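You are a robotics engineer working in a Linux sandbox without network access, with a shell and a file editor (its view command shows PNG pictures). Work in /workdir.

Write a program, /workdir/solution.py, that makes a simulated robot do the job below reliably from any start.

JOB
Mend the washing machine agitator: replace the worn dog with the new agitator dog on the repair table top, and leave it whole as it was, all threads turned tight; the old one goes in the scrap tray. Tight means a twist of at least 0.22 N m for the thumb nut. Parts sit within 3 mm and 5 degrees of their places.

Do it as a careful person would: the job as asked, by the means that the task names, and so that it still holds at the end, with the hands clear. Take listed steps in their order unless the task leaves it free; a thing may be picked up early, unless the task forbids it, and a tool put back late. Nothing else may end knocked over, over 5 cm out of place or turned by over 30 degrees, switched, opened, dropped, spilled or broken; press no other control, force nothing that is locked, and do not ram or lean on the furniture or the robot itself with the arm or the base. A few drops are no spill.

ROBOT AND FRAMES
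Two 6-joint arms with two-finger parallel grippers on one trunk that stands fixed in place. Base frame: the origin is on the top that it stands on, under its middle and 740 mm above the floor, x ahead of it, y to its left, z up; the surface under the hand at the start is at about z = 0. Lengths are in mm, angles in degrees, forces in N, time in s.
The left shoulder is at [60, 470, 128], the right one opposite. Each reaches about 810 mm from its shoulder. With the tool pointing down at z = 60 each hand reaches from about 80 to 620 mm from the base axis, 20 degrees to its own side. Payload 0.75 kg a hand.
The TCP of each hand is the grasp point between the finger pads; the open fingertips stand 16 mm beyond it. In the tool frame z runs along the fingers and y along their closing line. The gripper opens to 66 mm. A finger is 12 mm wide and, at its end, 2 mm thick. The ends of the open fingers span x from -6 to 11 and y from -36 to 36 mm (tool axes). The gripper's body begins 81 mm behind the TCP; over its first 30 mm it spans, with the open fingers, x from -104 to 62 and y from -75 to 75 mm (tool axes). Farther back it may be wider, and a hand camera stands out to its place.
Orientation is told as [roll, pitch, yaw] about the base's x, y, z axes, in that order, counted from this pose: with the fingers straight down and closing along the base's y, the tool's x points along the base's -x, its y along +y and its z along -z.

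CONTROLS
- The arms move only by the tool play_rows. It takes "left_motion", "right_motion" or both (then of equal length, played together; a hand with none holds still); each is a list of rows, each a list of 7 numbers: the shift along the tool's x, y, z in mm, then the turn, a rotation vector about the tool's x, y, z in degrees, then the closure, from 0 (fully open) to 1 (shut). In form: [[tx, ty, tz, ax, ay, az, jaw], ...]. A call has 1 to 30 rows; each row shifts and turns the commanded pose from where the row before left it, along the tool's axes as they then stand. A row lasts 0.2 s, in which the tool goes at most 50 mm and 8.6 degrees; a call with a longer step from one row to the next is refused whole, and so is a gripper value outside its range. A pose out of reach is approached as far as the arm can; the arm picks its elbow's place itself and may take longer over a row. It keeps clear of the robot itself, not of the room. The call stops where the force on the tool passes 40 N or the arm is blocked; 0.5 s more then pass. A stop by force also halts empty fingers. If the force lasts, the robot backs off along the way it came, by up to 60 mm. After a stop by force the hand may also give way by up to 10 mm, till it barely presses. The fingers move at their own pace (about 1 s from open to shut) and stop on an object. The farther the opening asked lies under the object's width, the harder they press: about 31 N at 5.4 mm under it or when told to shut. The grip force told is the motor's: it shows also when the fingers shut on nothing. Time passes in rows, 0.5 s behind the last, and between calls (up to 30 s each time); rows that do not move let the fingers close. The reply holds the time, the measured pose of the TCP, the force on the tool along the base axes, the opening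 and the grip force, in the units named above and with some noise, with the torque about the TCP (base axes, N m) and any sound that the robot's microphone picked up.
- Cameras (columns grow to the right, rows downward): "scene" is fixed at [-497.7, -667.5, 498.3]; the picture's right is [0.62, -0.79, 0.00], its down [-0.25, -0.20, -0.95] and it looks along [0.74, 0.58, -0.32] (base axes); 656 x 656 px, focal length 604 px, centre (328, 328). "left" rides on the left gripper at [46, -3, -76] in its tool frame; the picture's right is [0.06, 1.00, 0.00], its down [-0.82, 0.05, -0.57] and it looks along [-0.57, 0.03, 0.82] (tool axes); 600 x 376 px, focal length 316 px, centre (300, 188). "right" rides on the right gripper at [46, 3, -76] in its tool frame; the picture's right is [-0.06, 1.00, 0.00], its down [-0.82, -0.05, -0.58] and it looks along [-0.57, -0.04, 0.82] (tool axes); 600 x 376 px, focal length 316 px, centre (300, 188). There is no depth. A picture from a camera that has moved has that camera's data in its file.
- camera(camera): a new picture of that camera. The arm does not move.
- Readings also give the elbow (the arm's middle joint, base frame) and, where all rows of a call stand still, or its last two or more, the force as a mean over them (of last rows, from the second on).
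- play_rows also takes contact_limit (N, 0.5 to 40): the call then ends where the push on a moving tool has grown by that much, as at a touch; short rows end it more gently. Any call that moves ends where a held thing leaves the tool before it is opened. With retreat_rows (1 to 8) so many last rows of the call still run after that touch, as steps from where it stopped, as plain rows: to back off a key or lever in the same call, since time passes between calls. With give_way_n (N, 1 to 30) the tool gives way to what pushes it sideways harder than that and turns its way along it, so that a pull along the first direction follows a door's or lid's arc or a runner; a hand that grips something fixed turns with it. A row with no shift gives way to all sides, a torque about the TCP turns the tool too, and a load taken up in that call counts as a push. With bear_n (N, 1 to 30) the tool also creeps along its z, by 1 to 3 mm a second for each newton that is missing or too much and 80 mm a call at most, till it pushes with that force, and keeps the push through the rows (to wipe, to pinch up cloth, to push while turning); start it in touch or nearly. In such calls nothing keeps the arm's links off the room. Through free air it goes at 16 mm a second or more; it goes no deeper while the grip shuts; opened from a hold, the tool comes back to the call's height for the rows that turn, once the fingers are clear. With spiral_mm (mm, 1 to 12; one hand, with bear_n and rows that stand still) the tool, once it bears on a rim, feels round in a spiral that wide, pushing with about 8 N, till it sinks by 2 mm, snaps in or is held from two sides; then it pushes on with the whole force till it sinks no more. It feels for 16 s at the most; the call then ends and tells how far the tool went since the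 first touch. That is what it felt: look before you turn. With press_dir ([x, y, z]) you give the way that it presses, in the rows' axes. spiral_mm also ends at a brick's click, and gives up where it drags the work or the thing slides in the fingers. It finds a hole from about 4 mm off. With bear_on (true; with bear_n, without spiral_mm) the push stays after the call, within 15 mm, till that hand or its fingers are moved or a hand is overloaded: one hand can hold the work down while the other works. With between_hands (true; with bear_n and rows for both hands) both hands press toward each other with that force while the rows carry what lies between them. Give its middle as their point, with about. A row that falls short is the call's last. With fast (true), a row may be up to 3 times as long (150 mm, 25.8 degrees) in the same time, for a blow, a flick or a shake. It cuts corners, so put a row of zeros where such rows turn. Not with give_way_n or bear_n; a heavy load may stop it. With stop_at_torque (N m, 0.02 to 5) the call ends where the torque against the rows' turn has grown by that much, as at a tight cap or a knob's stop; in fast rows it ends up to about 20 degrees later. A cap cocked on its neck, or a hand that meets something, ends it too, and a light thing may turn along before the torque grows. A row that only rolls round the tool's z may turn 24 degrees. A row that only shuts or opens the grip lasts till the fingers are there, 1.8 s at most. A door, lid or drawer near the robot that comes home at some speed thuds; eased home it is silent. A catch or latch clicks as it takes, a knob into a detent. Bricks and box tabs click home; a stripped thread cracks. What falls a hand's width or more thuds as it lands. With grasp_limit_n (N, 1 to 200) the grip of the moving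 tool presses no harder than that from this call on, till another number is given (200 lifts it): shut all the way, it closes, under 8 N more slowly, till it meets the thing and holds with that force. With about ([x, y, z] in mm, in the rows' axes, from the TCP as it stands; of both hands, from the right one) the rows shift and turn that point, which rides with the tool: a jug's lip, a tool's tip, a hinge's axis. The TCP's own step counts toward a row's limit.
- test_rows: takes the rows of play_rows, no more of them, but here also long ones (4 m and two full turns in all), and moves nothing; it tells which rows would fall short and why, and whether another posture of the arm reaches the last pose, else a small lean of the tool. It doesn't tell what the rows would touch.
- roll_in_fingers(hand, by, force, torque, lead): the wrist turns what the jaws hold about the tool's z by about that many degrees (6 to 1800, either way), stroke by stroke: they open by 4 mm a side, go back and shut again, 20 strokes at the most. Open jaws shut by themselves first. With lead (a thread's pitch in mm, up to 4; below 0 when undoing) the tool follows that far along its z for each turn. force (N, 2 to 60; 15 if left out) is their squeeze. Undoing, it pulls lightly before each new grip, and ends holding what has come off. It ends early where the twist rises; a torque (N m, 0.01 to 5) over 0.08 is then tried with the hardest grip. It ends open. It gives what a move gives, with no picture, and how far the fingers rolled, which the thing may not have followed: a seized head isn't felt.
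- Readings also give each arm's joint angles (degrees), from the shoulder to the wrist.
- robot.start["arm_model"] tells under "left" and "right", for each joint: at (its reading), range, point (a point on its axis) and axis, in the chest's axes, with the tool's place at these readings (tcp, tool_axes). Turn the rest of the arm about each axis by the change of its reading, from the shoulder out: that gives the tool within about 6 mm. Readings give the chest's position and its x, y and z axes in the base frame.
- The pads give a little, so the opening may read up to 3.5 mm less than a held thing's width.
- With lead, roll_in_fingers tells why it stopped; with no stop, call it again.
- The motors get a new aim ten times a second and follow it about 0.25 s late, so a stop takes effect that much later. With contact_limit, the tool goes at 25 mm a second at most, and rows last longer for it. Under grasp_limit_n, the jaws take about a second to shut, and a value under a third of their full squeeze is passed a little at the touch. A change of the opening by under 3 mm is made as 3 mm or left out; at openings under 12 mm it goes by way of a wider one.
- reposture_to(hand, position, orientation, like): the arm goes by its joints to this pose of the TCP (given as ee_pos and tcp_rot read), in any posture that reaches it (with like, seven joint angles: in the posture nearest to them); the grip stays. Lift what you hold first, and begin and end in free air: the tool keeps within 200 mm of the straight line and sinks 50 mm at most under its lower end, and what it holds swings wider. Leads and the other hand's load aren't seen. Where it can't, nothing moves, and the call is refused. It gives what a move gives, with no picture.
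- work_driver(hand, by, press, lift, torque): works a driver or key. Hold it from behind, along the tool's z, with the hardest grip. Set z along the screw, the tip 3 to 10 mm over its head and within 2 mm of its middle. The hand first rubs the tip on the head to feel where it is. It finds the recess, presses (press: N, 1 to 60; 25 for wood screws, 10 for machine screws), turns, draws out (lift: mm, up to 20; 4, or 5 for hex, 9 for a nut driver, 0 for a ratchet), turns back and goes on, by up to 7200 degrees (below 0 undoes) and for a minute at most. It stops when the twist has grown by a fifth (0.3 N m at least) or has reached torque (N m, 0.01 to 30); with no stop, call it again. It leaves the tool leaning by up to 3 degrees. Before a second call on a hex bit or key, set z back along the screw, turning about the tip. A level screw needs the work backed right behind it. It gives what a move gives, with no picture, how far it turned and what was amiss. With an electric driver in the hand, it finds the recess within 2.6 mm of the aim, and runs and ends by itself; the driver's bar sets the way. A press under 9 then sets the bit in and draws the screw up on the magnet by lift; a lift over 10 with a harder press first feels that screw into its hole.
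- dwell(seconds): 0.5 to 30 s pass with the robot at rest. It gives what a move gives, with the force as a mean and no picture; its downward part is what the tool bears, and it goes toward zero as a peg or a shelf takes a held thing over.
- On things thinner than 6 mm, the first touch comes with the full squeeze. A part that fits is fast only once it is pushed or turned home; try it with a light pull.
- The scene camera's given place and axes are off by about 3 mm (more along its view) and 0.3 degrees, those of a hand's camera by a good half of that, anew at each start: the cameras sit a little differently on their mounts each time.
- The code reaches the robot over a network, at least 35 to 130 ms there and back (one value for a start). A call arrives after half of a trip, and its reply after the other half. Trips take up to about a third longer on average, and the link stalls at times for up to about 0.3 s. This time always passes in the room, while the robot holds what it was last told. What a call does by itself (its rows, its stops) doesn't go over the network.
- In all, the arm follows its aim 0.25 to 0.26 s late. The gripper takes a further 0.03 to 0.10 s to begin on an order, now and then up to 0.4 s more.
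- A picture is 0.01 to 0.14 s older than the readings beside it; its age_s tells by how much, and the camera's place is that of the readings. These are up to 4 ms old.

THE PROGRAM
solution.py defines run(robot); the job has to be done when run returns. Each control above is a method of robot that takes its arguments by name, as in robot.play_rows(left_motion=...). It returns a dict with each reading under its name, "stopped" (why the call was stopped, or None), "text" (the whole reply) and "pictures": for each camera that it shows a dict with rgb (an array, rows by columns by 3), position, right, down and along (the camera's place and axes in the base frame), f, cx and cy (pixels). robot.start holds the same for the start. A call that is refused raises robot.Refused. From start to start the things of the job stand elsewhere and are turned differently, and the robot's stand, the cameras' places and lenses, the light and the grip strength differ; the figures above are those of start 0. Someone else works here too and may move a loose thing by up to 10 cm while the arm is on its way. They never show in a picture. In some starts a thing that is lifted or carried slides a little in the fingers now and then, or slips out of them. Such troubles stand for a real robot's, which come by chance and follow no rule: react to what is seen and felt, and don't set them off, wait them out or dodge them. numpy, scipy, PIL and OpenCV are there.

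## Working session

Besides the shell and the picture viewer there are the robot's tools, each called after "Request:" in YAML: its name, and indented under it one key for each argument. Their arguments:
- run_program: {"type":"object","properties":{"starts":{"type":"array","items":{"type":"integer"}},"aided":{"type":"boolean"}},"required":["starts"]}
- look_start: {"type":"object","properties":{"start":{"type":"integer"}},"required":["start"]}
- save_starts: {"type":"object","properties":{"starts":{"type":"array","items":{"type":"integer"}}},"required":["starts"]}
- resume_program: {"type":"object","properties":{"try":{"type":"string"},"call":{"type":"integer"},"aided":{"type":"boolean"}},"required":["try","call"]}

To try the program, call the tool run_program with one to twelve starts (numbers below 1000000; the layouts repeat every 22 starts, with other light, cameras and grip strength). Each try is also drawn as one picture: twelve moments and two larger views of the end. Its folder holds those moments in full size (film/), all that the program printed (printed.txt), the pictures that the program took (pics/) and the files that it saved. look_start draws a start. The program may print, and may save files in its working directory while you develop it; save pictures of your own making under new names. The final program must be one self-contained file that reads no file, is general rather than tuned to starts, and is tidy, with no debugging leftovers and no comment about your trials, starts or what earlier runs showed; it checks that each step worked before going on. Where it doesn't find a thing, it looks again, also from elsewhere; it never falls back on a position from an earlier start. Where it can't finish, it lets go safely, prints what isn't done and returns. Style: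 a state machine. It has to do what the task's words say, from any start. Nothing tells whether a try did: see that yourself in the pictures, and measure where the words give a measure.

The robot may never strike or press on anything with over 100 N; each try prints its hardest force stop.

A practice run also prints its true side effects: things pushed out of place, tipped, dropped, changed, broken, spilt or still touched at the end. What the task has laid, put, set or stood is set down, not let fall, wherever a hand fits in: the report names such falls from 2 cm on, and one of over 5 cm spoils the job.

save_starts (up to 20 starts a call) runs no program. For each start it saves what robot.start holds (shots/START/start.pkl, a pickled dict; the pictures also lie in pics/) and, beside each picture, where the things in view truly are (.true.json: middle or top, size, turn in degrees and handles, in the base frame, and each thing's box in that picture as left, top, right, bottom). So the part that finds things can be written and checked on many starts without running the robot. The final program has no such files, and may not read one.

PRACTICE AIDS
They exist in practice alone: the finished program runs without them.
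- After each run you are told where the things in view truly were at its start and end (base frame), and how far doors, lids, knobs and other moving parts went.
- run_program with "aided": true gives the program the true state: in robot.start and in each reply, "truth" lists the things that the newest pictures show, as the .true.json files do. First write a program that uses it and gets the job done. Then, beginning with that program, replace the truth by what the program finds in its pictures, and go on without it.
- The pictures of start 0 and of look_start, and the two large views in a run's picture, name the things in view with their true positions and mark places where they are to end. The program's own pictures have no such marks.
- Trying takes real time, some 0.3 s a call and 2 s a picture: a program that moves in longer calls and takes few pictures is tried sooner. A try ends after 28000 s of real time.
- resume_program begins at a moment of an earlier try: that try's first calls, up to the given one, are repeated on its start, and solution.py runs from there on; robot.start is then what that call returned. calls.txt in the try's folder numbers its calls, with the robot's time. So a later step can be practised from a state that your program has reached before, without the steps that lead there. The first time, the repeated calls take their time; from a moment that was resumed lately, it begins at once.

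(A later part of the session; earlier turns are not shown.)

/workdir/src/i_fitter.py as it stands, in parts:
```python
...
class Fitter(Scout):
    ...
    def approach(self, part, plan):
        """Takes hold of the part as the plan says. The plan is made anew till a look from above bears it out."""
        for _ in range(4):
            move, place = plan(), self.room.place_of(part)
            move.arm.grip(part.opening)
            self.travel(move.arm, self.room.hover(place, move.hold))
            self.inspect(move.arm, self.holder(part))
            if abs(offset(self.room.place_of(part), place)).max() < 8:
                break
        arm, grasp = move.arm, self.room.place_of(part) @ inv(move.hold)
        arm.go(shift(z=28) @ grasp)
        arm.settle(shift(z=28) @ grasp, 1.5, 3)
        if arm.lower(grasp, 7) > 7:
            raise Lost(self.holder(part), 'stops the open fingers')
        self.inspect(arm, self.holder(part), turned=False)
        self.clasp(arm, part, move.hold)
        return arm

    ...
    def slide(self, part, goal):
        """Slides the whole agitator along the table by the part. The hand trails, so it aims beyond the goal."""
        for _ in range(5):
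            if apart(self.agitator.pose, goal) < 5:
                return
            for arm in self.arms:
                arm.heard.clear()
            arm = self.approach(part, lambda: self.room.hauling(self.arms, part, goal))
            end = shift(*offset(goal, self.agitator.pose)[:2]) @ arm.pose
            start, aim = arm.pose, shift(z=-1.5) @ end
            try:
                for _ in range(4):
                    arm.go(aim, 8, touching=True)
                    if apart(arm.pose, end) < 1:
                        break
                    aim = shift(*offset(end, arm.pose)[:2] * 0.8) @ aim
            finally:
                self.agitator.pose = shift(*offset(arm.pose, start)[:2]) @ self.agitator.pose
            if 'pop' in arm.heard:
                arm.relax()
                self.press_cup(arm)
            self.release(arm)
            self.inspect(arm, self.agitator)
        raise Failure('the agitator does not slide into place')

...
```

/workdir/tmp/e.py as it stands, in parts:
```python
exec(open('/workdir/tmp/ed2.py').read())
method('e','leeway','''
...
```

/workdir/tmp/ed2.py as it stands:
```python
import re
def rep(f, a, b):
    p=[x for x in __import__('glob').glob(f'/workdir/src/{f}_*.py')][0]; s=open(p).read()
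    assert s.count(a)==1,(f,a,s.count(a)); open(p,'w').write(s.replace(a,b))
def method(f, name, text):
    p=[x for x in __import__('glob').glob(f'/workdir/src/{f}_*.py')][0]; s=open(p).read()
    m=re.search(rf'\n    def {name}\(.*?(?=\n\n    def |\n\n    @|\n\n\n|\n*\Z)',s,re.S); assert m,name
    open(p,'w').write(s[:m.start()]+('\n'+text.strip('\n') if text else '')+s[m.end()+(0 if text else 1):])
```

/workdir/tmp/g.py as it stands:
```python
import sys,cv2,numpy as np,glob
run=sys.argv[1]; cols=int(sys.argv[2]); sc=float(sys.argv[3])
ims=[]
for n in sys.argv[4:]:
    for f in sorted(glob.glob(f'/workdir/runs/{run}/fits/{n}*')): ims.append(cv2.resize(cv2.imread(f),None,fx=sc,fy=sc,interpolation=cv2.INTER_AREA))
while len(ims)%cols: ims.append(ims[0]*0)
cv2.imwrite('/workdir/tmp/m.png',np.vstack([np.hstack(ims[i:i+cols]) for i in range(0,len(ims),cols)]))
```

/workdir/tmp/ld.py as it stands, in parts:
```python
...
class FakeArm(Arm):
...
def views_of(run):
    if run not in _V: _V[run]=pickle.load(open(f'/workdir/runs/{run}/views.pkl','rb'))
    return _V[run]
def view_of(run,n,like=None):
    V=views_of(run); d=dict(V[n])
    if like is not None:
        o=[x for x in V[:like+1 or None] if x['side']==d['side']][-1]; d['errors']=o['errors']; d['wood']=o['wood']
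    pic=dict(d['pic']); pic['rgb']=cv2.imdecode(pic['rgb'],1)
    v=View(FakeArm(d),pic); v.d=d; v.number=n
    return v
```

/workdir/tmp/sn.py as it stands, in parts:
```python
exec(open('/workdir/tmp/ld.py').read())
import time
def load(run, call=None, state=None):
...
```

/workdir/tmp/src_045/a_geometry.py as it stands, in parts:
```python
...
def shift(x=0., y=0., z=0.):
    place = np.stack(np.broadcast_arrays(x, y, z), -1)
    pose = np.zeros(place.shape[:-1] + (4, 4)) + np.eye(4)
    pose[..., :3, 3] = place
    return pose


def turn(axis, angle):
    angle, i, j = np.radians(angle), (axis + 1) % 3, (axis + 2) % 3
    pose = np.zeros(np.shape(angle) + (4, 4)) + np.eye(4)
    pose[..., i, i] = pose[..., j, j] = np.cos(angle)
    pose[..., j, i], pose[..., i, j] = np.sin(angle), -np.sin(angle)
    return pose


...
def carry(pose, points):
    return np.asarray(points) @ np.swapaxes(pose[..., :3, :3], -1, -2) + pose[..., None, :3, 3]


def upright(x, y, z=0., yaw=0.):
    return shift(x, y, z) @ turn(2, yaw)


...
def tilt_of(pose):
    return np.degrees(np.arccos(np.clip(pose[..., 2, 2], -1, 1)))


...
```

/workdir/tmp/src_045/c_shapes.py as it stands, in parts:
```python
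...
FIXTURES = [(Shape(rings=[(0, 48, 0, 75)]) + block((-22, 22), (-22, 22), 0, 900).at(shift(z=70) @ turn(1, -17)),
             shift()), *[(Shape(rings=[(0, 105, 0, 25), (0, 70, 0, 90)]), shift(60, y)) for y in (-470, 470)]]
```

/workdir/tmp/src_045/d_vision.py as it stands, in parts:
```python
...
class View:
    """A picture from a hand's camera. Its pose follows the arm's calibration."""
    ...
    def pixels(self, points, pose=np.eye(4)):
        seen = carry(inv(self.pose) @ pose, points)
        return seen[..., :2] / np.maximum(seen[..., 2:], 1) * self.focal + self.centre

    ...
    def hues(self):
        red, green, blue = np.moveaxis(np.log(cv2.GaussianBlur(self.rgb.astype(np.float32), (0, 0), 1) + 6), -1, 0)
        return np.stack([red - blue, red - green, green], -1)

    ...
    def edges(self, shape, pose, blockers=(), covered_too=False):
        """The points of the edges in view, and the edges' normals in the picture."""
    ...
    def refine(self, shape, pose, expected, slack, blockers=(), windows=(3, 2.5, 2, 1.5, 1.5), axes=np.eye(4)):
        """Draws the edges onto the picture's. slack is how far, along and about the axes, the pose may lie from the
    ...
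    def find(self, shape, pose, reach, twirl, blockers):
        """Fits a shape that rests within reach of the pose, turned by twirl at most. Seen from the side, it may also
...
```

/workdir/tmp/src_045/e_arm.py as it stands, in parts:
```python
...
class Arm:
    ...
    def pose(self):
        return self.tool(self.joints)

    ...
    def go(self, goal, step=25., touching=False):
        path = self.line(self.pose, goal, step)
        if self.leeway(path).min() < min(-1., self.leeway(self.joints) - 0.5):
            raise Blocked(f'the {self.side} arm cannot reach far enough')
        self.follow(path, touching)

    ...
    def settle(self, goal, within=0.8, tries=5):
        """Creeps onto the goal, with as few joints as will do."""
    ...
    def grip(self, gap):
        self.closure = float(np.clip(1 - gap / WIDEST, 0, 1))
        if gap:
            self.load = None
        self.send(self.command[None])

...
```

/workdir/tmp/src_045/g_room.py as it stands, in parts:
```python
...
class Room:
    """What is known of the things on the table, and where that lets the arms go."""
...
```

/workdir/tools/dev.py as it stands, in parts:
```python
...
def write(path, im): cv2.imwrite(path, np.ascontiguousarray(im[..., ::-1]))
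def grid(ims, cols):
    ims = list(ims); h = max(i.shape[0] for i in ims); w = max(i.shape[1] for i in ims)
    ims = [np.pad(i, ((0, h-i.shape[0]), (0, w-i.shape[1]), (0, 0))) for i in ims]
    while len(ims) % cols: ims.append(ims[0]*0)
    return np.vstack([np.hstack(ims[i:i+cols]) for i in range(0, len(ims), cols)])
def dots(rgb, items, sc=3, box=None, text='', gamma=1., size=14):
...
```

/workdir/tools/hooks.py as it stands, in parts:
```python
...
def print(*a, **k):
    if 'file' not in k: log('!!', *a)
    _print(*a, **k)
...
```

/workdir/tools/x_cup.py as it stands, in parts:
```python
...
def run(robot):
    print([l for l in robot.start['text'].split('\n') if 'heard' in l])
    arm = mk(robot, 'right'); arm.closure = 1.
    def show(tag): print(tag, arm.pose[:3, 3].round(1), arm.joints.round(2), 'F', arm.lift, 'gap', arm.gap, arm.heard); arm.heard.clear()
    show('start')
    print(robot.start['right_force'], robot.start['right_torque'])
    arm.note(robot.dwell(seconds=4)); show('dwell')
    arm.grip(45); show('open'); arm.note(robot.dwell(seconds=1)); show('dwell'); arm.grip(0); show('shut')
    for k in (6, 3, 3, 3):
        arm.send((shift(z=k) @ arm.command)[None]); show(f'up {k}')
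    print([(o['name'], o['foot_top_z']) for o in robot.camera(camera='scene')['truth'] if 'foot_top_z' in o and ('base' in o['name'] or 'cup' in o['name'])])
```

```bash
cd /workdir; cat runs/0[2-4]*/out.txt | grep -o "heard.*" | sort | uniq -c | sort -rn | head -20; grep -n "heard" src/*.py; for r in 030_start12 035_start3; do grep -B6 -A6 "heard: pop" runs/$r/out.txt | tail -14 | cut -c1-160; done
```

```text
     99 heard: pop
     61 heard: snap
      2 heard: thud, thud
      2 heard: thud
      2 heard: snap']
      2 heard: pop']
src/e_arm.py:34:        self.heard = []  # the sounds that this arm's moves have made
src/e_arm.py:46:        self.heard += re.findall(r'heard: (\w+)', reply['text'])
src/i_fitter.py:154:            if 'snap' in arm.heard or arm.lift > 27:
src/i_fitter.py:163:                arm.heard.clear()
src/i_fitter.py:175:            if 'pop' in arm.heard:
src/j_job.py:212:            arm.heard.clear()
src/j_job.py:220:        self.check_seat(arm, cup, 3 if 'snap' in arm.heard else 0.8)
--
[84 t184 r328]   settle (200.2,9.9,259.7|-150.0,15.0) 1.5 3.0 -> [ 0.73  0.54  0.02 -0.29 -0.12  0.32]
[89 t188 r335]   lower (200.2,9.9,231.7|-150.0,15.0) 7.0 -> 0.8 at (200.4,9.8,232.5|-149.8,14.9) F 4.0
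[90 t188 r336]   sight  agitator (198.2,8.8,0.0|0.0,0.0) 14.0 -> True (198.2,9.3,0.4|0.0,0.0) T(197,8,0|-106,0) #27 e0.86 c0.26 all[0.86]
[90 t188 r336]   settle (200.2,10.4,232.1|-150.0,15.0) 0.7 -> [ 0.21 -0.59  0.41 -0.07 -0.11  0.22]
[91 t190 r340]   grip 0.0 -> 28.0 (199.9,10.3,231.5|-150.2,15.0)
[91 t190 r340]  lift left
[95 t193 r353]    >> heard: pop
[95 t193 r353]   pull 25.0 -> True F -5.1 (198.9,10.6,241.7|-150.0,15.2)
[98 t196 r361]   behold cup change [ 0.37 -0.06  0.02 -0.61 -0.28  0.01] hold [16.61 -0.06 68.24] (197.7,11.1,219.8|0.1,0.5) T(196,9,219|-105,1) #28 e0.92 c0.46
[98 t196 r361]  set_down left (415.0,450.0,0.0|120.0,0.0)
[99 t198 r366]    >> heard: thud, thud
[99 t198 r366]    >> stopped in row 5 (left hand): the held thing left the tool; the commanded pose is now the measured one
[99 t198 r366] !! While trying to take off the cup: the cup has left the fingers.
--
[89 t194 r283]   settle (108.0,229.5,261.4|-150.0,15.0) 1.5 3.0 -> [ 0.79 -0.68  0.55  0.37 -0.03 -0.  ]
[94 t199 r288]   lower (108.0,229.5,233.4|-150.0,15.0) 7.0 -> 1.1 at (108.5,228.5,234.5|-149.9,14.9) F 2.5
[95 t199 r289]   sight  agitator (106.0,228.4,0.2|0.0,0.0) 14.0 0.0 -> True (105.9,228.6,0.9|0.0,0.0) T(105,224,0|-112,0) #27 e0.79 c0.22 all[0.79]
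[98 t203 r293]   settle (108.0,229.8,234.1|-150.0,15.0) 0.7 -> [ 0.2  -0.    0.72  0.43 -0.   -0.02]
[99 t204 r296]   grip 0.0 -> 28.4 (108.1,229.7,234.9|-150.0,14.8)
[99 t204 r296]  lift left
[100 t205 r298]    >> heard: pop
[101 t206 r301]   pull 25.0 -> True F -3.6 (107.9,228.9,241.2|-149.9,14.8)
[104 t209 r306]   behold cup change [-0.44  0.81 -0.02 -0.57 -0.55  0.01] hold [15.9   0.81 71.18] (105.4,227.9,221.9|0.4,0.5) T(104,223,221|-112,0) #28 e0.81 c
[104 t209 r306]  start number 3
[104 t209 r306]  set_down left (515.0,600.0,0.0|180.0,0.0)
[107 t219 r320]   fly left (513.0,598.7,107.9|29.9,14.5) -> miss [ 0.28  0.4  -0.76] q [ 15.  16.  93.  -2.  56. -15.]
[108 t219 r321]   behold cup change [ 0.04 -0.23  0.    0.17  0.07 -0.  ] hold [15.94  0.58 71.18] (514.8,599.9,34.2|-179.8,0.5) T(520,589,38|68,0) #29 e0.88 c0
```

```bash
cd /workdir; python3 - <<'PY'
exec(open('tmp/ed2.py').read())
rep('e', "self.heard = []  # the sounds that this arm's moves have made", "self.sound = None  # the last one that this arm's moves have made")
rep('e', """self.heard += re.findall(r'heard: (\\w+)', reply['text'])""", """self.sound = [self.sound, *re.findall(r'heard: (?:\\w+, )*(\\w+)', reply['text'])][-1]""")
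rep('i', """        arm.go(shift(z=28) @ grasp)
        arm.settle(shift(z=28)""", """        arm.sound = None
        arm.go(shift(z=28) @ grasp)
        arm.settle(shift(z=28)""")
rep('i', """        arm.grip(0)
        if abs(arm.gap - part.width)""", """        arm.grip(0)
        if arm.sound == 'pop':  # the grip has jarred the cup loose; let go, it settles straight and does not jam
            arm.grip(part.opening)
            arm.grip(0)
        if abs(arm.gap - part.width)""")
rep('i', "if 'snap' in arm.heard or", "if arm.sound == 'snap' or")
rep('i', """            for arm in self.arms:
                arm.heard.clear()
""", "")
rep('i', "if 'pop' in arm.heard:", "if arm.sound == 'pop':")
rep('j', """        for arm in self.arms:
            arm.heard.clear()
""", "")
rep('j', "3 if 'snap' in arm.heard else", "3 if arm.sound == 'snap' else")
PY
grep -n "sound" src/*.py; for f in $(grep -l "DROP.*sleeve" runs/*/out.txt); do echo == $f; grep -A40 -m1 "DROP.*sleeve" $f | grep -E "DROP|sight +sleeve|!!" | head -8 | sed -E 's/ +/ /g' | cut -c1-170; tail -2 $(dirname $f)/printed.txt | cut -c1-120; done
```

```text
src/e_arm.py:34:        self.sound = None  # the last one that this arm's moves have made
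src/e_arm.py:46:        self.sound = [self.sound, *re.findall(r'heard: (?:\w+, )*(\w+)', reply['text'])][-1]
src/i_fitter.py:25:        arm.sound = None
src/i_fitter.py:40:        if arm.sound == 'pop':  # the grip has jarred the cup loose; let go, it settles straight and does not jam
src/i_fitter.py:158:            if arm.sound == 'snap' or arm.lift > 27:
src/i_fitter.py:177:            if arm.sound == 'pop':
src/j_job.py:218:        self.check_seat(arm, cup, 3 if arm.sound == 'snap' else 0.8)
== runs/034_start12/out.txt
[285 t484 r907] DROP sleeve (459.4,-62.1,80.3|84.2,57.8)
[287 t486 r909] !! While trying to take off the sleeve: the sleeve has left the fingers.
[290 t491 r916] sight sleeve (467.1,20.3,0.0|84.4,0.0) 43.0 1.0 -> False (467.1,20.3,0.0|84.4,0.0) T(460,-116,0|-11,0) #57 e0.65 c-0.15 all[0.13, 0.2, 0.47, 0.65, 0.21, 0
[293 t502 r926] sight sleeve (622.0,-124.0,0.0|84.4,0.0) 43.0 1.0 -> True (669.4,-119.5,61.0|-89.2,89.8) T(460,-116,0|-11,0) #58 e0.84 c1.00 all[0.22, 0.48, 0.44, 0.61, 0
[293 t502 r927] !! While trying to take off the sleeve: no hand can bring the sleeve to its place.
[300 t520 r943] sight sleeve (669.4,-119.5,61.0|-89.2,89.8) 43.0 1.0 -> True (713.4,-109.7,63.1|-78.9,89.9) T(460,-116,0|-11,0) #60 e0.97 c1.00 all[0.97]
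[300 t520 r943] !! While trying to take off the sleeve: no hand can bring the sleeve to its place.
[307 t535 r960] sight sleeve (713.4,-109.7,63.1|-78.9,89.9) 43.0 1.0 -> True (719.4,-178.9,67.4|145.3,89.6) T(460,-116,0|-11,0) #62 e0.40 c0.89 all[0.26, 0.31, 0.21, 0.25
While trying to take off the sleeve: no hand can bring the sleeve to its place.
Not done: take off the sleeve; put the worn dog in the scrap tray; set in the new dog; put on the sleeve; put on the ret
== runs/034_start2/out.txt
[280 t449 r853] DROP sleeve (417.2,-223.0,72.6|140.3,57.4)
[282 t452 r856] !! While trying to take off the sleeve: the sleeve has left the fingers.
[285 t459 r864] sight sleeve (354.4,-169.7,0.0|140.4,0.0) 43.0 1.0 -> False (354.4,-169.7,0.0|140.4,0.0) T(440,-223,0|35,0) #57 e0.35 c0.43 all[0.25, 0.24, 0.3, 0.31, 0.3
[287 t467 r873] sight sleeve (420.5,-232.5,0.0|140.4,0.0) 43.0 1.0 -> True (437.6,-229.9,-0.3|140.4,0.0) T(440,-223,0|35,0) #58 e0.72 c0.65 all[0.72, 0.5, 0.29, 0.23, 0.3
While trying to take off the sleeve: the sleeve has left the fingers.
The agitator is mended.
== runs/034_start6/out.txt
[311 t496 r894] DROP sleeve (431.5,-33.6,69.9|76.3,57.2)
[313 t499 r897] !! While trying to take off the sleeve: the sleeve has left the fingers.
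[316 t504 r904] sight sleeve (450.8,47.7,0.0|76.3,0.0) 43.0 1.0 -> True (429.0,21.4,70.7|-115.9,89.0) T(418,-47,0|-27,0) #57 e0.44 c0.47 all[0.24, 0.26, 0.27, 0.23, 0.22,
[321 t517 r915] sight sleeve (429.0,21.4,70.7|-115.9,89.0) 14.0 1.0 -> False (429.0,21.4,70.7|-115.9,89.0) T(418,-47,0|-27,0) #58 e0.24 c0.46 all[0.24]
[321 t517 r915] !! While trying to take off the sleeve: the sleeve is not where it was.
[326 t530 r928] sight sleeve (429.0,21.4,70.7|-115.9,89.0) 43.0 1.0 -> False (429.0,21.4,70.7|-115.9,89.0) T(418,-47,0|-27,0) #59 e0.37 c0.78 all[0.37, 0.32, 0.33, 0.26, 
[329 t542 r939] sight sleeve (405.0,-46.5,0.0|-115.9,0.0) 43.0 1.0 -> True (418.9,-45.9,-0.2|-115.9,0.0) T(418,-47,0|-27,0) #60 e0.76 c0.97 all[0.76]
While trying to set in the new dog: no hand can bring the new dog to its place.
Not done: set in the new dog; put on the sleeve; put on the retainer; screw the nut tight; press on the cup; slide the a
== runs/035_start12/out.txt
[288 t488 r690] DROP sleeve (546.0,319.2,68.3|-156.3,57.3)
[290 t491 r692] !! While trying to take off the sleeve: the sleeve has left the fingers.
[296 t503 r706] sight sleeve (469.2,285.8,0.0|-156.2,0.0) 43.0 1.0 -> False (469.2,285.8,0.0|-156.2,0.0) T(586,343,0|107,0) #57 e0.42 c0.36 all[0.15, 0.24, 0.23, 0.26, 0.
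[298 t512 r716] sight sleeve (622.0,310.0,0.0|-156.2,0.0) 43.0 1.0 -> True (537.1,345.6,66.2|-2.5,88.0) T(586,343,0|107,0) #58 e0.54 c0.57 all[0.36, 0.54, 0.48, 0.46, 0.4
[298 t512 r716] !! While trying to take off the sleeve: no hand can bring the sleeve to its place.
[304 t526 r730] sight sleeve (594.7,343.1,0.0|-0.0,0.0) 43.0 1.0 -> True (583.8,346.0,0.6|-0.0,0.0) T(586,343,0|107,0) #60 e0.82 c0.92 all[0.82]
While trying to take off the sleeve: no hand can bring the sleeve to its place.
The agitator is mended.
== runs/035_start16/out.txt
[274 t463 r664] DROP sleeve (407.4,106.7,92.2|82.6,84.4)
[276 t465 r668] !! While trying to take off the sleeve: the sleeve has left the fingers.
[279 t468 r672] !! While trying to take off the sleeve: there is no clear way for the left arm.
[281 t471 r674] !! While trying to take off the sleeve: there is no clear way for the left arm.
[283 t473 r676] !! While trying to take off the sleeve: there is no clear way for the left arm.
[285 t475 r678] !! While trying to take off the sleeve: there is no clear way for the left arm.
[287 t476 r680] !! While trying to take off the sleeve: there is no clear way for the left arm.
[289 t478 r681] !! Not done: take off the sleeve; put the worn dog in the scrap tray; set in the new dog; put on the sleeve; put on the retainer; screw the nut tight; pre
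While trying to take off the sleeve: there is no clear way for the left arm.
Not done: take off the sleeve; put the worn dog in the scrap tray; set in the new dog; put on the sleeve; put on the ret
== runs/035_start2/out.txt
[272 t447 r640] DROP sleeve (448.4,-227.7,92.4|139.7,84.7)
[274 t449 r644] !! While trying to take off the sleeve: the sleeve has left the fingers.
[277 t453 r648] !! While trying to take off the sleeve: there is no clear way for the right arm.
[279 t456 r651] !! While trying to take off the sleeve: there is no clear way for the right arm.
[281 t457 r652] !! While trying to take off the sleeve: there is no clear way for the right arm.
[283 t459 r654] !! While trying to take off the sleeve: there is no clear way for the right arm.
[285 t461 r656] !! While trying to take off the sleeve: there is no clear way for the right arm.
[287 t463 r658] !! Not done: take off the sleeve; put the worn dog in the scrap tray; set in the new dog; put on the sleeve; put on the retainer; screw the nut tight; pre
While trying to take off the sleeve: there is no clear way for the right arm.
Not done: take off the sleeve; put the worn dog in the scrap tray; set in the new dog; put on the sleeve; put on the ret
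== runs/035_start6/out.txt
[310 t492 r684] DROP sleeve (434.2,-32.3,69.8|76.1,57.3)
[312 t494 r686] !! While trying to take off the sleeve: the sleeve has left the fingers.
[318 t504 r698] sight sleeve (453.7,48.0,0.0|75.9,0.0) 43.0 1.0 -> False (453.7,48.0,0.0|75.9,0.0) T(426,-50,0|-6,0) #57 e0.38 c0.37 all[0.22, 0.28, 0.25, 0.22, 0.22, 0.2
[321 t515 r710] sight sleeve (622.0,-108.5,0.0|75.9,0.0) 43.0 1.0 -> True (647.7,-200.5,65.5|87.2,89.2) T(426,-50,0|-6,0) #58 e0.63 c0.84 all[0.22, 0.47, 0.3, 0.63, 0.31,
[321 t515 r710] !! While trying to take off the sleeve: no hand can bring the sleeve to its place.
[329 t534 r729] sight sleeve (650.5,-142.9,0.0|-0.0,0.0) 43.0 1.0 -> False (647.7,-200.5,65.5|87.2,89.2) T(426,-50,0|-6,0) #60 e0.78 c1.00 all[0.0, 0.28, 0.4, 0.77, 0.78,
[332 t543 r741] sight sleeve (405.0,-46.5,0.0|87.2,0.0) 43.0 1.0 -> True (424.2,-51.8,1.0|87.2,0.0) T(426,-50,0|-6,0) #61 e0.71 c0.97 all[0.71, 0.27, 0.26, 0.19, 0.21, 0.
While trying to set in the new dog: the new dog has left the fingers.
The agitator is mended.
== runs/036_start12/out.txt
[369 t583 r995] DROP sleeve (432.8,-86.7,69.0|84.3,57.6)
[371 t586 r999] !! While trying to take off the sleeve: the sleeve has left the fingers.
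[377 t596 r1017] sight sleeve (441.5,-4.8,0.0|84.0,0.0) 43.0 1.0 -> False (441.5,-4.8,0.0|84.0,0.0) T(432,-110,0|-12,0) #69 e0.43 c0.62 all[0.26, 0.34, 0.41, 0.38, 0.35, 
[380 t607 r1038] sight sleeve (436.0,-108.5,0.0|84.0,0.0) 43.0 1.0 -> True (434.3,-108.5,0.6|84.0,0.0) T(432,-110,0|-12,0) #70 e0.72 c0.97 all[0.72, 0.37, 0.27, 0.37, 0.2
[384 t621 r1057] sight sleeve (434.3,-108.5,0.6|84.0,0.0) 14.0 1.0 -> True (433.2,-109.2,2.3|84.0,0.0) T(432,-110,0|-12,0) #71 e0.89 c0.23 all[0.89]
[393 t630 r1071] sight sleeve (433.2,-109.2,2.3|84.0,0.0) 14.0 0.0 -> True (432.8,-108.6,2.3|84.0,0.0) T(432,-110,0|-11,0) #72 e0.72 c0.44 all[0.72, 0.72]
[418 t658 r1129] sight sleeve (492.1,298.6,0.7|120.3,0.0) 14.0 1.0 -> True (491.3,300.1,0.9|120.3,0.0) T(494,298,0|22,0) #75 e0.81 c0.32 all[0.81]
While trying to take off the sleeve: the sleeve has left the fingers.
The agitator is mended.
== runs/036_start16/out.txt
[296 t459 r830] DROP tip sleeve
[300 t466 r840] sight sleeve (414.9,350.4,0.7|60.0,0.0) 14.0 1.0 -> True (415.0,350.8,0.9|60.0,0.0) T(418,344,0|-8,0) #59 e0.82 c0.32 all[0.82]
[307 t472 r848] sight sleeve (415.0,350.8,0.9|60.0,0.0) 14.0 0.0 -> True (415.2,351.3,0.8|60.0,0.0) T(418,344,0|-8,0) #60 e0.76 c0.41 all[0.75, 0.76]
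[334 t499 r895] sight sleeve (376.8,318.4,49.2|60.3,89.8) 14.0 1.0 -> False (376.8,318.4,49.2|60.3,89.8) T(409,343,-44|-41,106) #63 e0.30 c0.39 all[0.3]
[334 t499 r895] !! While trying to take off the sleeve: the sleeve is not where it was.
[339 t507 r909] sight sleeve (405.4,368.5,0.0|-0.0,0.0) 43.0 1.0 -> False (376.8,318.4,49.2|60.3,89.8) T(424,333,-45|-45,105) #64 e0.61 c0.89 all[0.27, 0.31, 0.32, 0.61, 
[341 t516 r921] sight sleeve (420.5,341.0,0.0|60.3,0.0) 43.0 1.0 -> False (376.8,318.4,49.2|60.3,89.8) T(424,333,-45|-45,105) #65 e0.49 c0.25 all[0.22, 0.22, 0.32, 0.33, 
[344 t529 r938] sight sleeve (420.5,341.0,0.0|60.3,0.0) 43.0 1.0 -> False (376.8,318.4,49.2|60.3,89.8) T(424,333,-45|-45,105) #66 e0.41 c0.76 all[0.21, 0.37, 0.4, 0.41, 0
While trying to put on the sleeve: the sleeve is not where it was.
Not done: put on the sleeve; put on the retainer; screw the nut tight; press on the cup; slide the agitator back.
== runs/036_start2/out.txt
[289 t455 r838] DROP tip sleeve
[293 t463 r849] sight sleeve (415.9,-225.1,-0.5|0.1,0.0) 14.0 1.0 -> True (416.6,-223.5,0.9|0.1,0.0) T(418,-219,0|-91,0) #59 e0.83 c0.32 all[0.83]
[301 t470 r860] sight sleeve (416.6,-223.5,0.9|0.1,0.0) 14.0 0.0 -> True (417.2,-223.7,0.7|0.1,0.0) T(418,-219,0|-91,0) #60 e0.67 c0.48 all[0.67, 0.67]
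[329 t502 r917] sight sleeve (471.9,-263.3,52.7|120.9,89.6) 14.0 1.0 -> False (471.9,-263.3,52.7|120.9,89.6) T(446,-230,-33|32,109) #63 e0.27 c0.28 all[0.27]
[329 t502 r917] !! While trying to take off the sleeve: the sleeve is not where it was.
[334 t510 r932] sight sleeve (442.2,-213.8,0.0|-0.0,0.0) 43.0 1.0 -> False (471.9,-263.3,52.7|120.9,89.6) T(492,-198,-45|29,105) #64 e0.39 c0.59 all[0.27, 0.39, 0.29, 0.2
[336 t517 r944] sight sleeve (498.0,-201.5,0.0|120.9,0.0) 43.0 1.0 -> False (471.9,-263.3,52.7|120.9,89.6) T(492,-198,-45|29,105) #65 e0.41 c0.95 all[0.24, 0.29, 0.39, 0.
[338 t523 r953] sight sleeve (498.0,-217.0,0.0|120.9,0.0) 43.0 1.0 -> False (471.9,-263.3,52.7|120.9,89.6) T(492,-198,-45|29,105) #66 e0.42 c0.63 all[0.18, 0.29, 0.25, 0.
While trying to take off the sleeve: the sleeve cannot be found.
Not done: take off the sleeve; put the worn dog in the scrap tray; set in the new dog; put on the sleeve; put on the ret
== runs/036_start6/out.txt
[298 t483 r820] DROP sleeve (431.8,-34.5,68.2|75.9,57.4)
[300 t486 r823] !! While trying to take off the sleeve: the sleeve has left the fingers.
[307 t496 r840] sight sleeve (453.3,46.6,0.0|75.9,0.0) 43.0 1.0 -> False (453.3,46.6,0.0|75.9,0.0) T(427,-57,0|-29,0) #57 e0.30 c0.36 all[0.26, 0.32, 0.24, 0.23, 0.21, 0.
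[310 t508 r856] sight sleeve (420.5,-62.0,0.0|75.9,0.0) 43.0 1.0 -> True (428.0,-55.7,-0.2|75.9,0.0) T(427,-57,0|-29,0) #58 e0.70 c0.98 all[0.7, 0.45, 0.33, 0.31, 0.3, 0.
[314 t522 r873] sight sleeve (428.0,-55.7,-0.2|75.9,0.0) 14.0 1.0 -> True (424.3,-57.9,0.6|75.9,0.0) T(427,-57,0|-29,0) #59 e0.80 c0.38 all[0.8]
[323 t531 r884] sight sleeve (424.3,-57.9,0.6|75.9,0.0) 14.0 0.0 -> True (424.0,-58.4,0.6|75.9,0.0) T(427,-57,0|-29,0) #60 e0.80 c0.39 all[0.8, 0.8]
[345 t555 r924] sight sleeve (292.3,449.5,-0.1|178.8,0.0) 14.0 1.0 -> True (291.6,448.9,-0.7|178.8,0.0) T(287,449,0|73,0) #63 e0.79 c0.38 all[0.79]
While trying to set in the new dog: no hand can bring the new dog to its place.
Not done: set in the new dog; put on the sleeve; put on the retainer; screw the nut tight; press on the cup; slide the a
```

```bash
cd /workdir; cat tmp/ld.py; python3 - <<'PY'
import pickle
for run in ('036_start2','036_start16'):
    V=pickle.load(open(f'/workdir/runs/{run}/views.pkl','rb'))
    print(run,len(V))
    for n in (62,63,64,65,66,70):
        if n<len(V): print(n,V[n]['call'],V[n]['truth'].get('auger sleeve'))
PY
python3 tmp/g.py 036_start2 3 0.35 063 064 065 066 067 068
```

```text
exec(open('/workdir/tools/dev.py').read())
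class FakeArm(Arm):
    def __init__(s, d):
        s.side=d['side']; s.sign=1 if s.side=='left' else -1; s.shoulder=shift(60,470*s.sign,128)
        s.errors=d['errors']; s.mount=d['mount']; s.wood=d['wood']; s.gap=d['gap']; s.load=None; s.hold=d['hold']
_V={}
def views_of(run):
    if run not in _V: _V[run]=pickle.load(open(f'/workdir/runs/{run}/views.pkl','rb'))
    return _V[run]
def view_of(run,n,like=None):
    V=views_of(run); d=dict(V[n])
    if like is not None:
        o=[x for x in V[:like+1 or None] if x['side']==d['side']][-1]; d['errors']=o['errors']; d['wood']=o['wood']
    pic=dict(d['pic']); pic['rgb']=cv2.imdecode(pic['rgb'],1)
    v=View(FakeArm(d),pic); v.d=d; v.number=n
    return v
036_start2 130
62 312 {'name': 'auger sleeve', 'centre': [447.0, -219.0, 95.0], 'size': [124.0, 124.0, 96.0], 'yaw': 31.0, 'tilt': 90, 'foot_top_z': [31.0, 159.0]}
63 329 {'name': 'auger sleeve', 'centre': [446.0, -230.0, 52.0], 'size': [124.0, 124.0, 96.0], 'yaw': 32.0, 'tilt': 109, 'foot_top_z': [-33.0, 136.0]}
64 334 {'name': 'auger sleeve', 'centre': [492.0, -198.0, 52.0], 'size': [124.0, 124.0, 96.0], 'yaw': 29.0, 'tilt': 105, 'foot_top_z': [-45.0, 148.0]}
65 336 {'name': 'auger sleeve', 'centre': [492.0, -198.0, 52.0], 'size': [124.0, 124.0, 96.0], 'yaw': 29.0, 'tilt': 105, 'foot_top_z': [-45.0, 148.0]}
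66 338 {'name': 'auger sleeve', 'centre': [492.0, -198.0, 52.0], 'size': [124.0, 124.0, 96.0], 'yaw': 29.0, 'tilt': 105, 'foot_top_z': [-45.0, 148.0]}
70 349 {'name': 'auger sleeve', 'centre': [492.0, -198.0, 52.0], 'size': [124.0, 124.0, 96.0], 'yaw': 29.0, 'tilt': 105, 'foot_top_z': [-45.0, 148.0]}
036_start16 199
62 318 {'name': 'auger sleeve', 'centre': [403.0, 355.0, 94.0], 'size': [124.0, 124.0, 96.0], 'yaw': -30.0, 'tilt': 90, 'foot_top_z': [12.0, 177.0]}
63 334 {'name': 'auger sleeve', 'centre': [409.0, 343.0, 52.0], 'size': [124.0, 124.0, 96.0], 'yaw': -41.0, 'tilt': 106, 'foot_top_z': [-44.0, 148.0]}
64 339 {'name': 'auger sleeve', 'centre': [424.0, 333.0, 52.0], 'size': [124.0, 124.0, 96.0], 'yaw': -45.0, 'tilt': 105, 'foot_top_z': [-45.0, 148.0]}
65 341 {'name': 'auger sleeve', 'centre': [424.0, 333.0, 52.0], 'size': [124.0, 124.0, 96.0], 'yaw': -45.0, 'tilt': 105, 'foot_top_z': [-45.0, 148.0]}
66 344 {'name': 'auger sleeve', 'centre': [424.0, 333.0, 52.0], 'size': [124.0, 124.0, 96.0], 'yaw': -45.0, 'tilt': 105, 'foot_top_z': [-45.0, 148.0]}
70 352 {'name': 'auger sleeve', 'centre': [424.0, 333.0, 52.0], 'size': [124.0, 124.0, 96.0], 'yaw': -45.0, 'tilt': 105, 'foot_top_z': [-45.0, 148.0]}
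```

View /workdir/tmp/m.png

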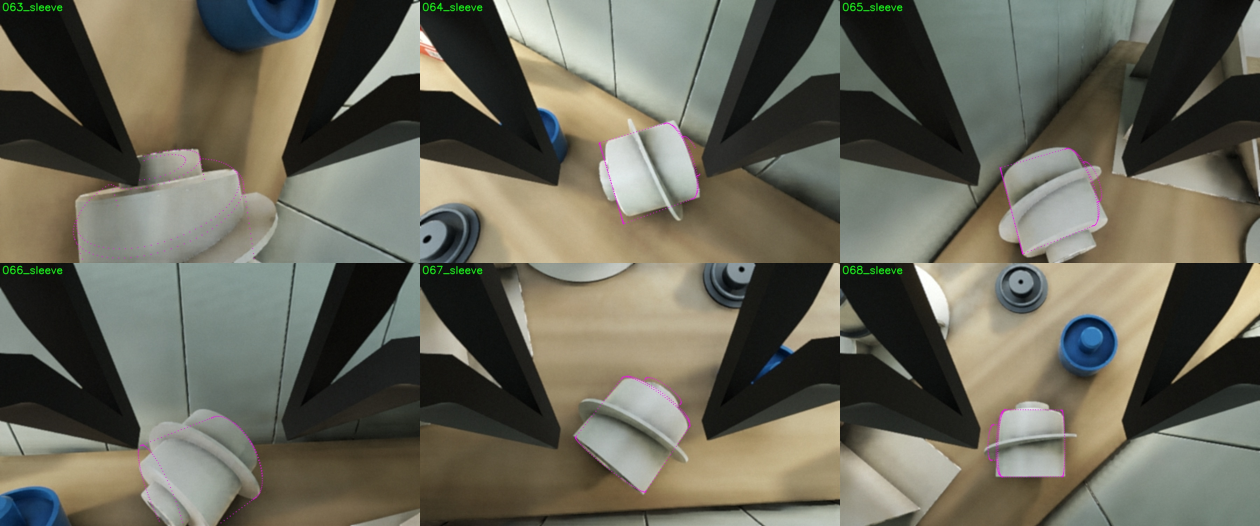

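```bash
cd /workdir; head -30 tools/dev.py; cat > tmp/s1.py <<'PY'
exec(open('/workdir/tmp/ld.py').read())
import time
ims=[]
R=Room(); S=R.sleeve
flank=shift(z=52.5)@turn(1,105)@shift(z=-48)
for run in ('036_start2','036_start16'):
    for n in range(64,72):
        v=view_of(run,n); o=v.d['truth'].get('auger sleeve')
        if not o: continue
        t=time.time(); c=o['centre']
        fits=[v.find(S.shape, upright(c[0]+15,c[1]-10,0,yaw)@flank, 43, 23, FIXTURES) for yaw in range(0,360,45)]
        fits.sort(key=lambda f:-f.merit); f=fits[0]
        mid=carry(f.pose,[[0,0,48]])[0]
        print(run,n,c,mid.round(),round(float(tilt_of(f.pose))),np.degrees(np.arctan2(f.pose[1,2],f.pose[0,2])).round(),[(round(float(g.edges),2),round(float(g.colour),2)) for g in fits[:3]],round(time.time()-t,1))
        im=v.rgb.copy(); p=v.pixels(v.edges(S.shape,f.pose,FIXTURES)[0],f.pose); cc=v.pixels(mid[None])[0]
        im=dots(v.rgb,p,2,np.r_[cc-90,cc+90].astype(int),f'{n} {f.edges:.2f}',0.8); ims.append(cv2.resize(im,(320,320)))
write('/workdir/tmp/m.png',grid(ims,4))
PY
python3 tmp/s1.py
```

```text
import glob, pickle, json, os
for _f in sorted(glob.glob('/workdir/src/[a-z]_*.py')): exec(compile(open(_f).read(), _f, 'exec'))
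np.set_printoptions(precision=2, suppress=True, linewidth=170)
def write(path, im): cv2.imwrite(path, np.ascontiguousarray(im[..., ::-1]))
def grid(ims, cols):
    ims = list(ims); h = max(i.shape[0] for i in ims); w = max(i.shape[1] for i in ims)
    ims = [np.pad(i, ((0, h-i.shape[0]), (0, w-i.shape[1]), (0, 0))) for i in ims]
    while len(ims) % cols: ims.append(ims[0]*0)
    return np.vstack([np.hstack(ims[i:i+cols]) for i in range(0, len(ims), cols)])
def dots(rgb, items, sc=3, box=None, text='', gamma=1., size=14):
    im = cv2.resize((255*(rgb/255.)**gamma).astype('uint8'), None, fx=sc, fy=sc, interpolation=cv2.INTER_CUBIC)
    for uv, col in items:
        for p in uv:
            if np.abs(p).max() < 3000: cv2.circle(im, tuple(int(v) for v in np.round(((p+0.5)*sc-0.5)*16)), size, col, -1, cv2.LINE_AA, 4)
    if box is not None:
        b = np.clip(np.array(box)*sc, 0, None).astype(int); im = im[b[1]:b[3], b[0]:b[2]]
    if rgb.shape[0] == 376: im = im[::-1, ::-1]
    im = np.ascontiguousarray(im); cv2.putText(im, text, (4, 16), 0, 0.5, (255, 0, 255), 1)
    return im
def oldlog(run):
    D = pickle.load(open(f'/workdir/runs/{run}/log.pkl', 'rb')); out = []
    if isinstance(D, list): return [dict(l, run=run) for l in D if l['cam'] != 'scene']
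    last = None
    for l in D['log']:
        if l['kind'] != 'pic': last = l['r']; continue
        r = l.get('r') if l.get('r') and l['side']+'_ee_pos' in l['r'] else last
        side = l['side']; a = r[side+'_tcp_rot']
        T = shift(*r[side+'_ee_pos'])@turn(2, a[2])@turn(1, a[1])@turn(0, a[0])@DOWN
        pic = l.get('pic') or l['r']['pictures'][side]
        if pic['rgb'].shape[0] != 376: continue
036_start2 64 [492.0, -198.0, 52.0] [ 490. -207.   51.] 105 138.0 [(0.81, 0.85), (0.33, 0.72), (0.33, 0.69)] 1.8Traceback (most recent call last):
  File "/workdir/tmp/s1.py", line 16, in <module>
    im=dots(v.rgb,p,2,np.r_[cc-90,cc+90].astype(int),f'{n} {f.edges:.2f}',0.8); ims.append(cv2.resize(im,(320,320)))
  File "<string>", line 13, in dots
TypeError: 'numpy.float64' object is not iterable
```

View /workdir/tmp/m.png

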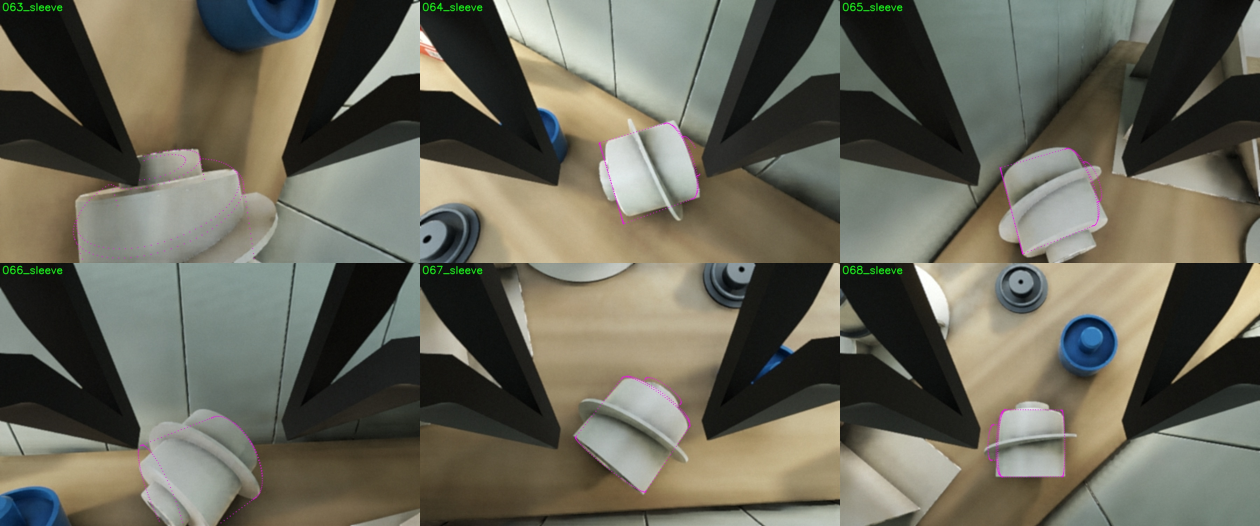

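```bash
cd /workdir; sed -i 's/im=dots(v.rgb,p,2/im=dots(v.rgb,[(p,(255,0,255))],2/' tmp/s1.py; python3 tmp/s1.py
```

```text
036_start2 64 [492.0, -198.0, 52.0] [ 490. -207.   51.] 105 138.0 [(0.81, 0.85), (0.33, 0.72), (0.33, 0.69)] 1.9
036_start2 65 [492.0, -198.0, 52.0] [ 490. -206.   52.] 105 137.0 [(0.76, 0.77), (0.39, 0.88), (0.34, 0.81)] 1.9
036_start2 66 [492.0, -198.0, 52.0] [ 491. -205.   53.] 105 137.0 [(0.7, 0.68), (0.37, 0.95), (0.36, 0.92)] 1.7
036_start2 67 [492.0, -198.0, 52.0] [ 491. -206.   53.] 105 137.0 [(0.81, 0.7), (0.49, 0.82), (0.3, 0.79)] 1.6
036_start2 68 [492.0, -198.0, 52.0] [ 491. -207.   54.] 105 137.0 [(0.89, 0.77), (0.76, 0.78), (0.58, 0.79)] 1.6
036_start2 69 [492.0, -198.0, 52.0] [ 490. -206.   53.] 105 138.0 [(0.84, 0.73), (0.71, 0.76), (0.46, 0.8)] 1.9
036_start2 70 [492.0, -198.0, 52.0] [ 489. -203.   50.] 105 138.0 [(0.75, 0.66), (0.43, 1.0), (0.37, 1.0)] 2.0
036_start2 71 [492.0, -198.0, 52.0] [ 488. -208.   53.] 105 137.0 [(0.69, 0.68), (0.42, 0.81), (0.45, 0.63)] 1.4
036_start16 64 [424.0, 333.0, 52.0] [420. 340.  52.] 105 65.0 [(0.87, 0.87), (0.87, 0.87), (0.46, 0.69)] 1.6
036_start16 65 [424.0, 333.0, 52.0] [420. 340.  52.] 105 65.0 [(0.84, 0.76), (0.84, 0.76), (0.46, 0.72)] 1.6
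036_start16 66 [424.0, 333.0, 52.0] [420. 340.  52.] 105 66.0 [(0.87, 0.78), (0.87, 0.78), (0.47, 0.74)] 1.6
036_start16 67 [424.0, 333.0, 52.0] [421. 341.  53.] 105 66.0 [(0.9, 0.84), (0.89, 0.84), (0.4, 0.82)] 1.5
036_start16 68 [424.0, 333.0, 52.0] [421. 341.  52.] 105 66.0 [(0.84, 0.63), (0.84, 0.63), (0.45, 0.69)] 1.6
036_start16 69 [424.0, 333.0, 52.0] [420. 341.  53.] 104 66.0 [(0.9, 0.62), (0.9, 0.62), (0.5, 0.62)] 1.5
036_start16 70 [424.0, 333.0, 52.0] [422. 339.  52.] 105 66.0 [(0.93, 0.59), (0.93, 0.58), (0.48, 0.66)] 1.7
036_start16 71 [424.0, 333.0, 52.0] [421. 339.  53.] 105 66.0 [(0.91, 0.83), (0.91, 0.83), (0.4, 0.85)] 1.7
```

View /workdir/tmp/m.png

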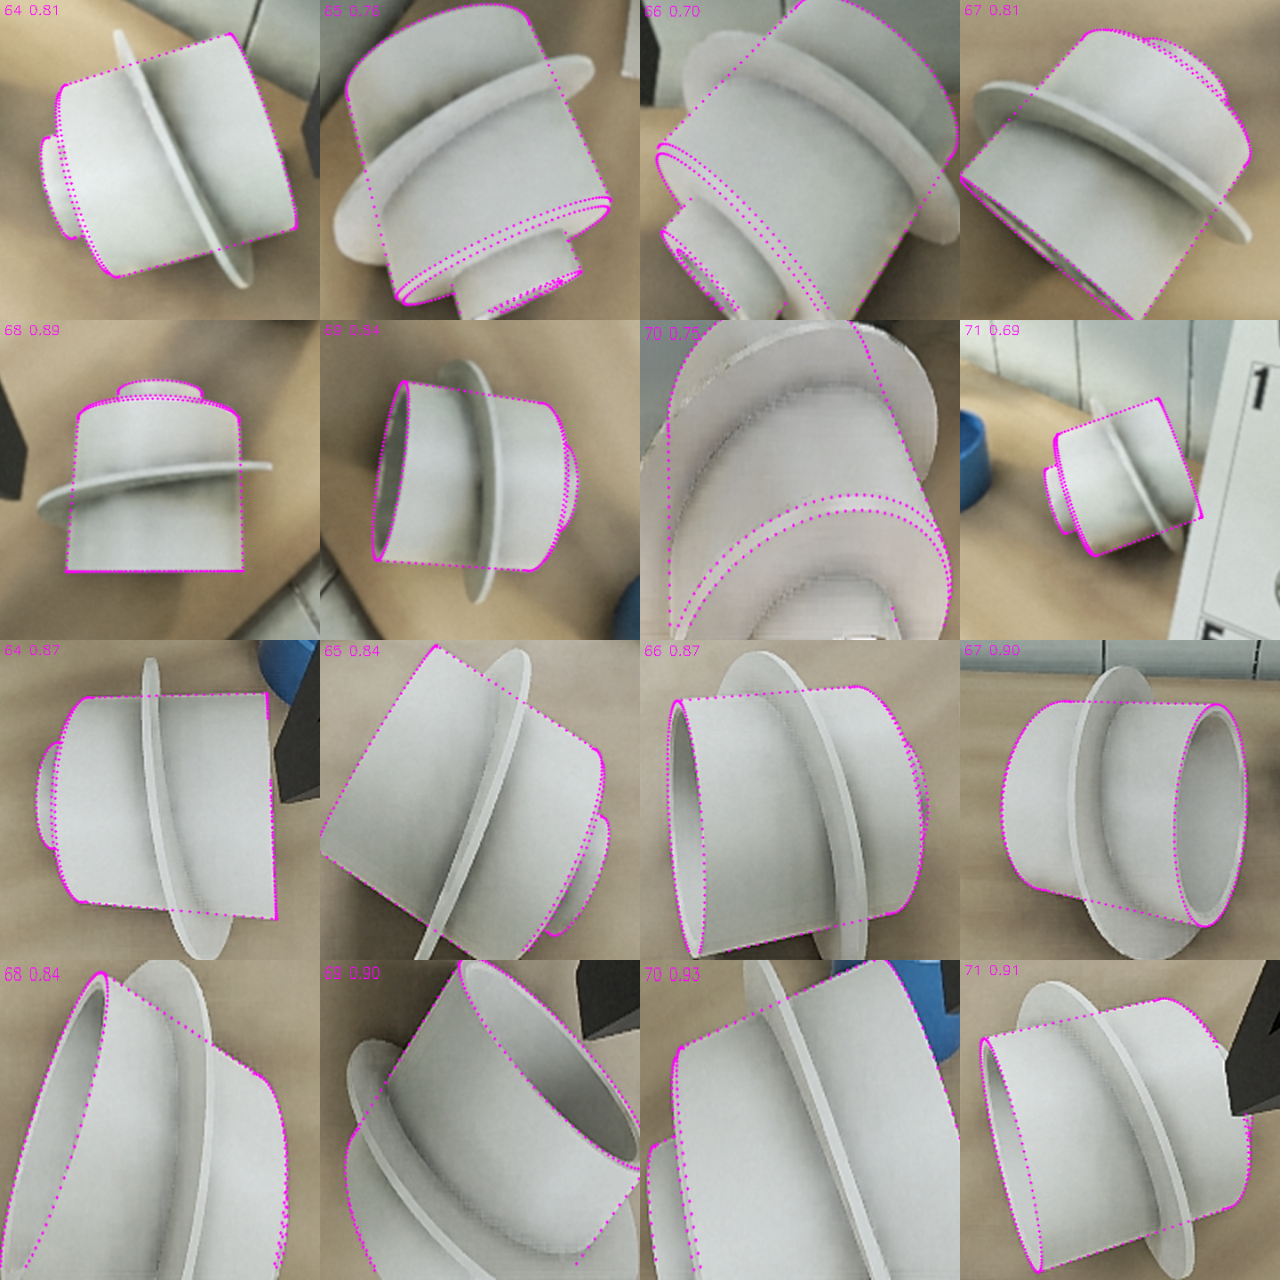

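```bash
cd /workdir; cat > tmp/s2.py <<'PY'
exec(open('/workdir/tmp/ld.py').read())
import json
ims=[]
R=Room(); S=R.sleeve
ref=[d for d in views_of('045_start116') if d['side']=='left'][-1]
def pv(run,n):
    pic=json.load(open(f'/workdir/runs/{run}/pics/{n:03d}_left.json')); pic['rgb']=cv2.imread(f'/workdir/runs/{run}/pics/{n:03d}_left.png')[...,::-1].copy()
    d=dict(ref,errors=np.zeros(12),gap=66.); a=FakeArm(d); v=View(a,pic); return v
for n in (537,539,542,544,547,549,551,554):
    v=pv('046_start210',n); v.arm.wood=np.median(pv('046_start210',547).hues()[150:230,250:350].reshape(-1,3),0)
    fits=[]
    for tilt in (60,75,90,105,120):
        flank=shift(z=52.5)@turn(1,tilt)@shift(z=-48)
        for yaw in range(0,360,45):
            f=v.find(S.shape, upright(509,401,0,yaw)@flank, 43, 23, FIXTURES)
            if f.pose is not None: fits.append((v.refine(S.shape,f.pose,f.pose,(10,10,10,8,8,8),FIXTURES),tilt))
    fits.sort(key=lambda f:-f[0].merit); f=fits[0][0]; mid=carry(f.pose,[[0,0,48]])[0]
    print(n,mid.round(),[(t,round(float(tilt_of(g.pose))),int(np.degrees(np.arctan2(g.pose[1,2],g.pose[0,2]))),round(float(g.edges),2)) for g,t in fits[:3]])
    p=v.pixels(v.edges(S.shape,f.pose,FIXTURES)[0],f.pose); cc=v.pixels(mid[None])[0]
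    ims.append(cv2.resize(dots(v.rgb,[(p,(255,0,255))],2,np.r_[cc-100,cc+100].astype(int),f'{n} {f.edges:.2f}',0.8),(320,320)))
write('/workdir/tmp/m.png',grid(ims,4))
PY
python3 tmp/s2.py
```

```text
537 [509. 397.  54.] [(105, 107, 19, 0.72), (105, 107, 19, 0.72), (120, 120, 14, 0.65)]
539 [508. 399.  55.] [(105, 111, 19, 0.82), (120, 111, 19, 0.83), (75, 71, -161, 0.7)]
542 [510. 401.  57.] [(105, 111, 19, 0.8), (105, 111, 19, 0.8), (75, 69, -160, 0.71)]
544 [512. 399.  52.] [(105, 107, 18, 0.68), (105, 107, 18, 0.68), (120, 115, 19, 0.59)]
547 [510. 399.  59.] [(105, 109, 18, 0.74), (105, 103, 20, 0.59), (75, 74, -160, 0.6)]
549 [510. 403.  58.] [(105, 110, 19, 0.83), (75, 75, -155, 0.53), (105, 102, -124, 0.47)]
551 [496. 409.  60.] [(120, 121, 36, 0.48), (105, 104, 33, 0.47), (75, 75, 56, 0.46)]
554 [507. 401.  56.] [(105, 109, 19, 0.84), (105, 109, 18, 0.84), (90, 89, 26, 0.48)]
```

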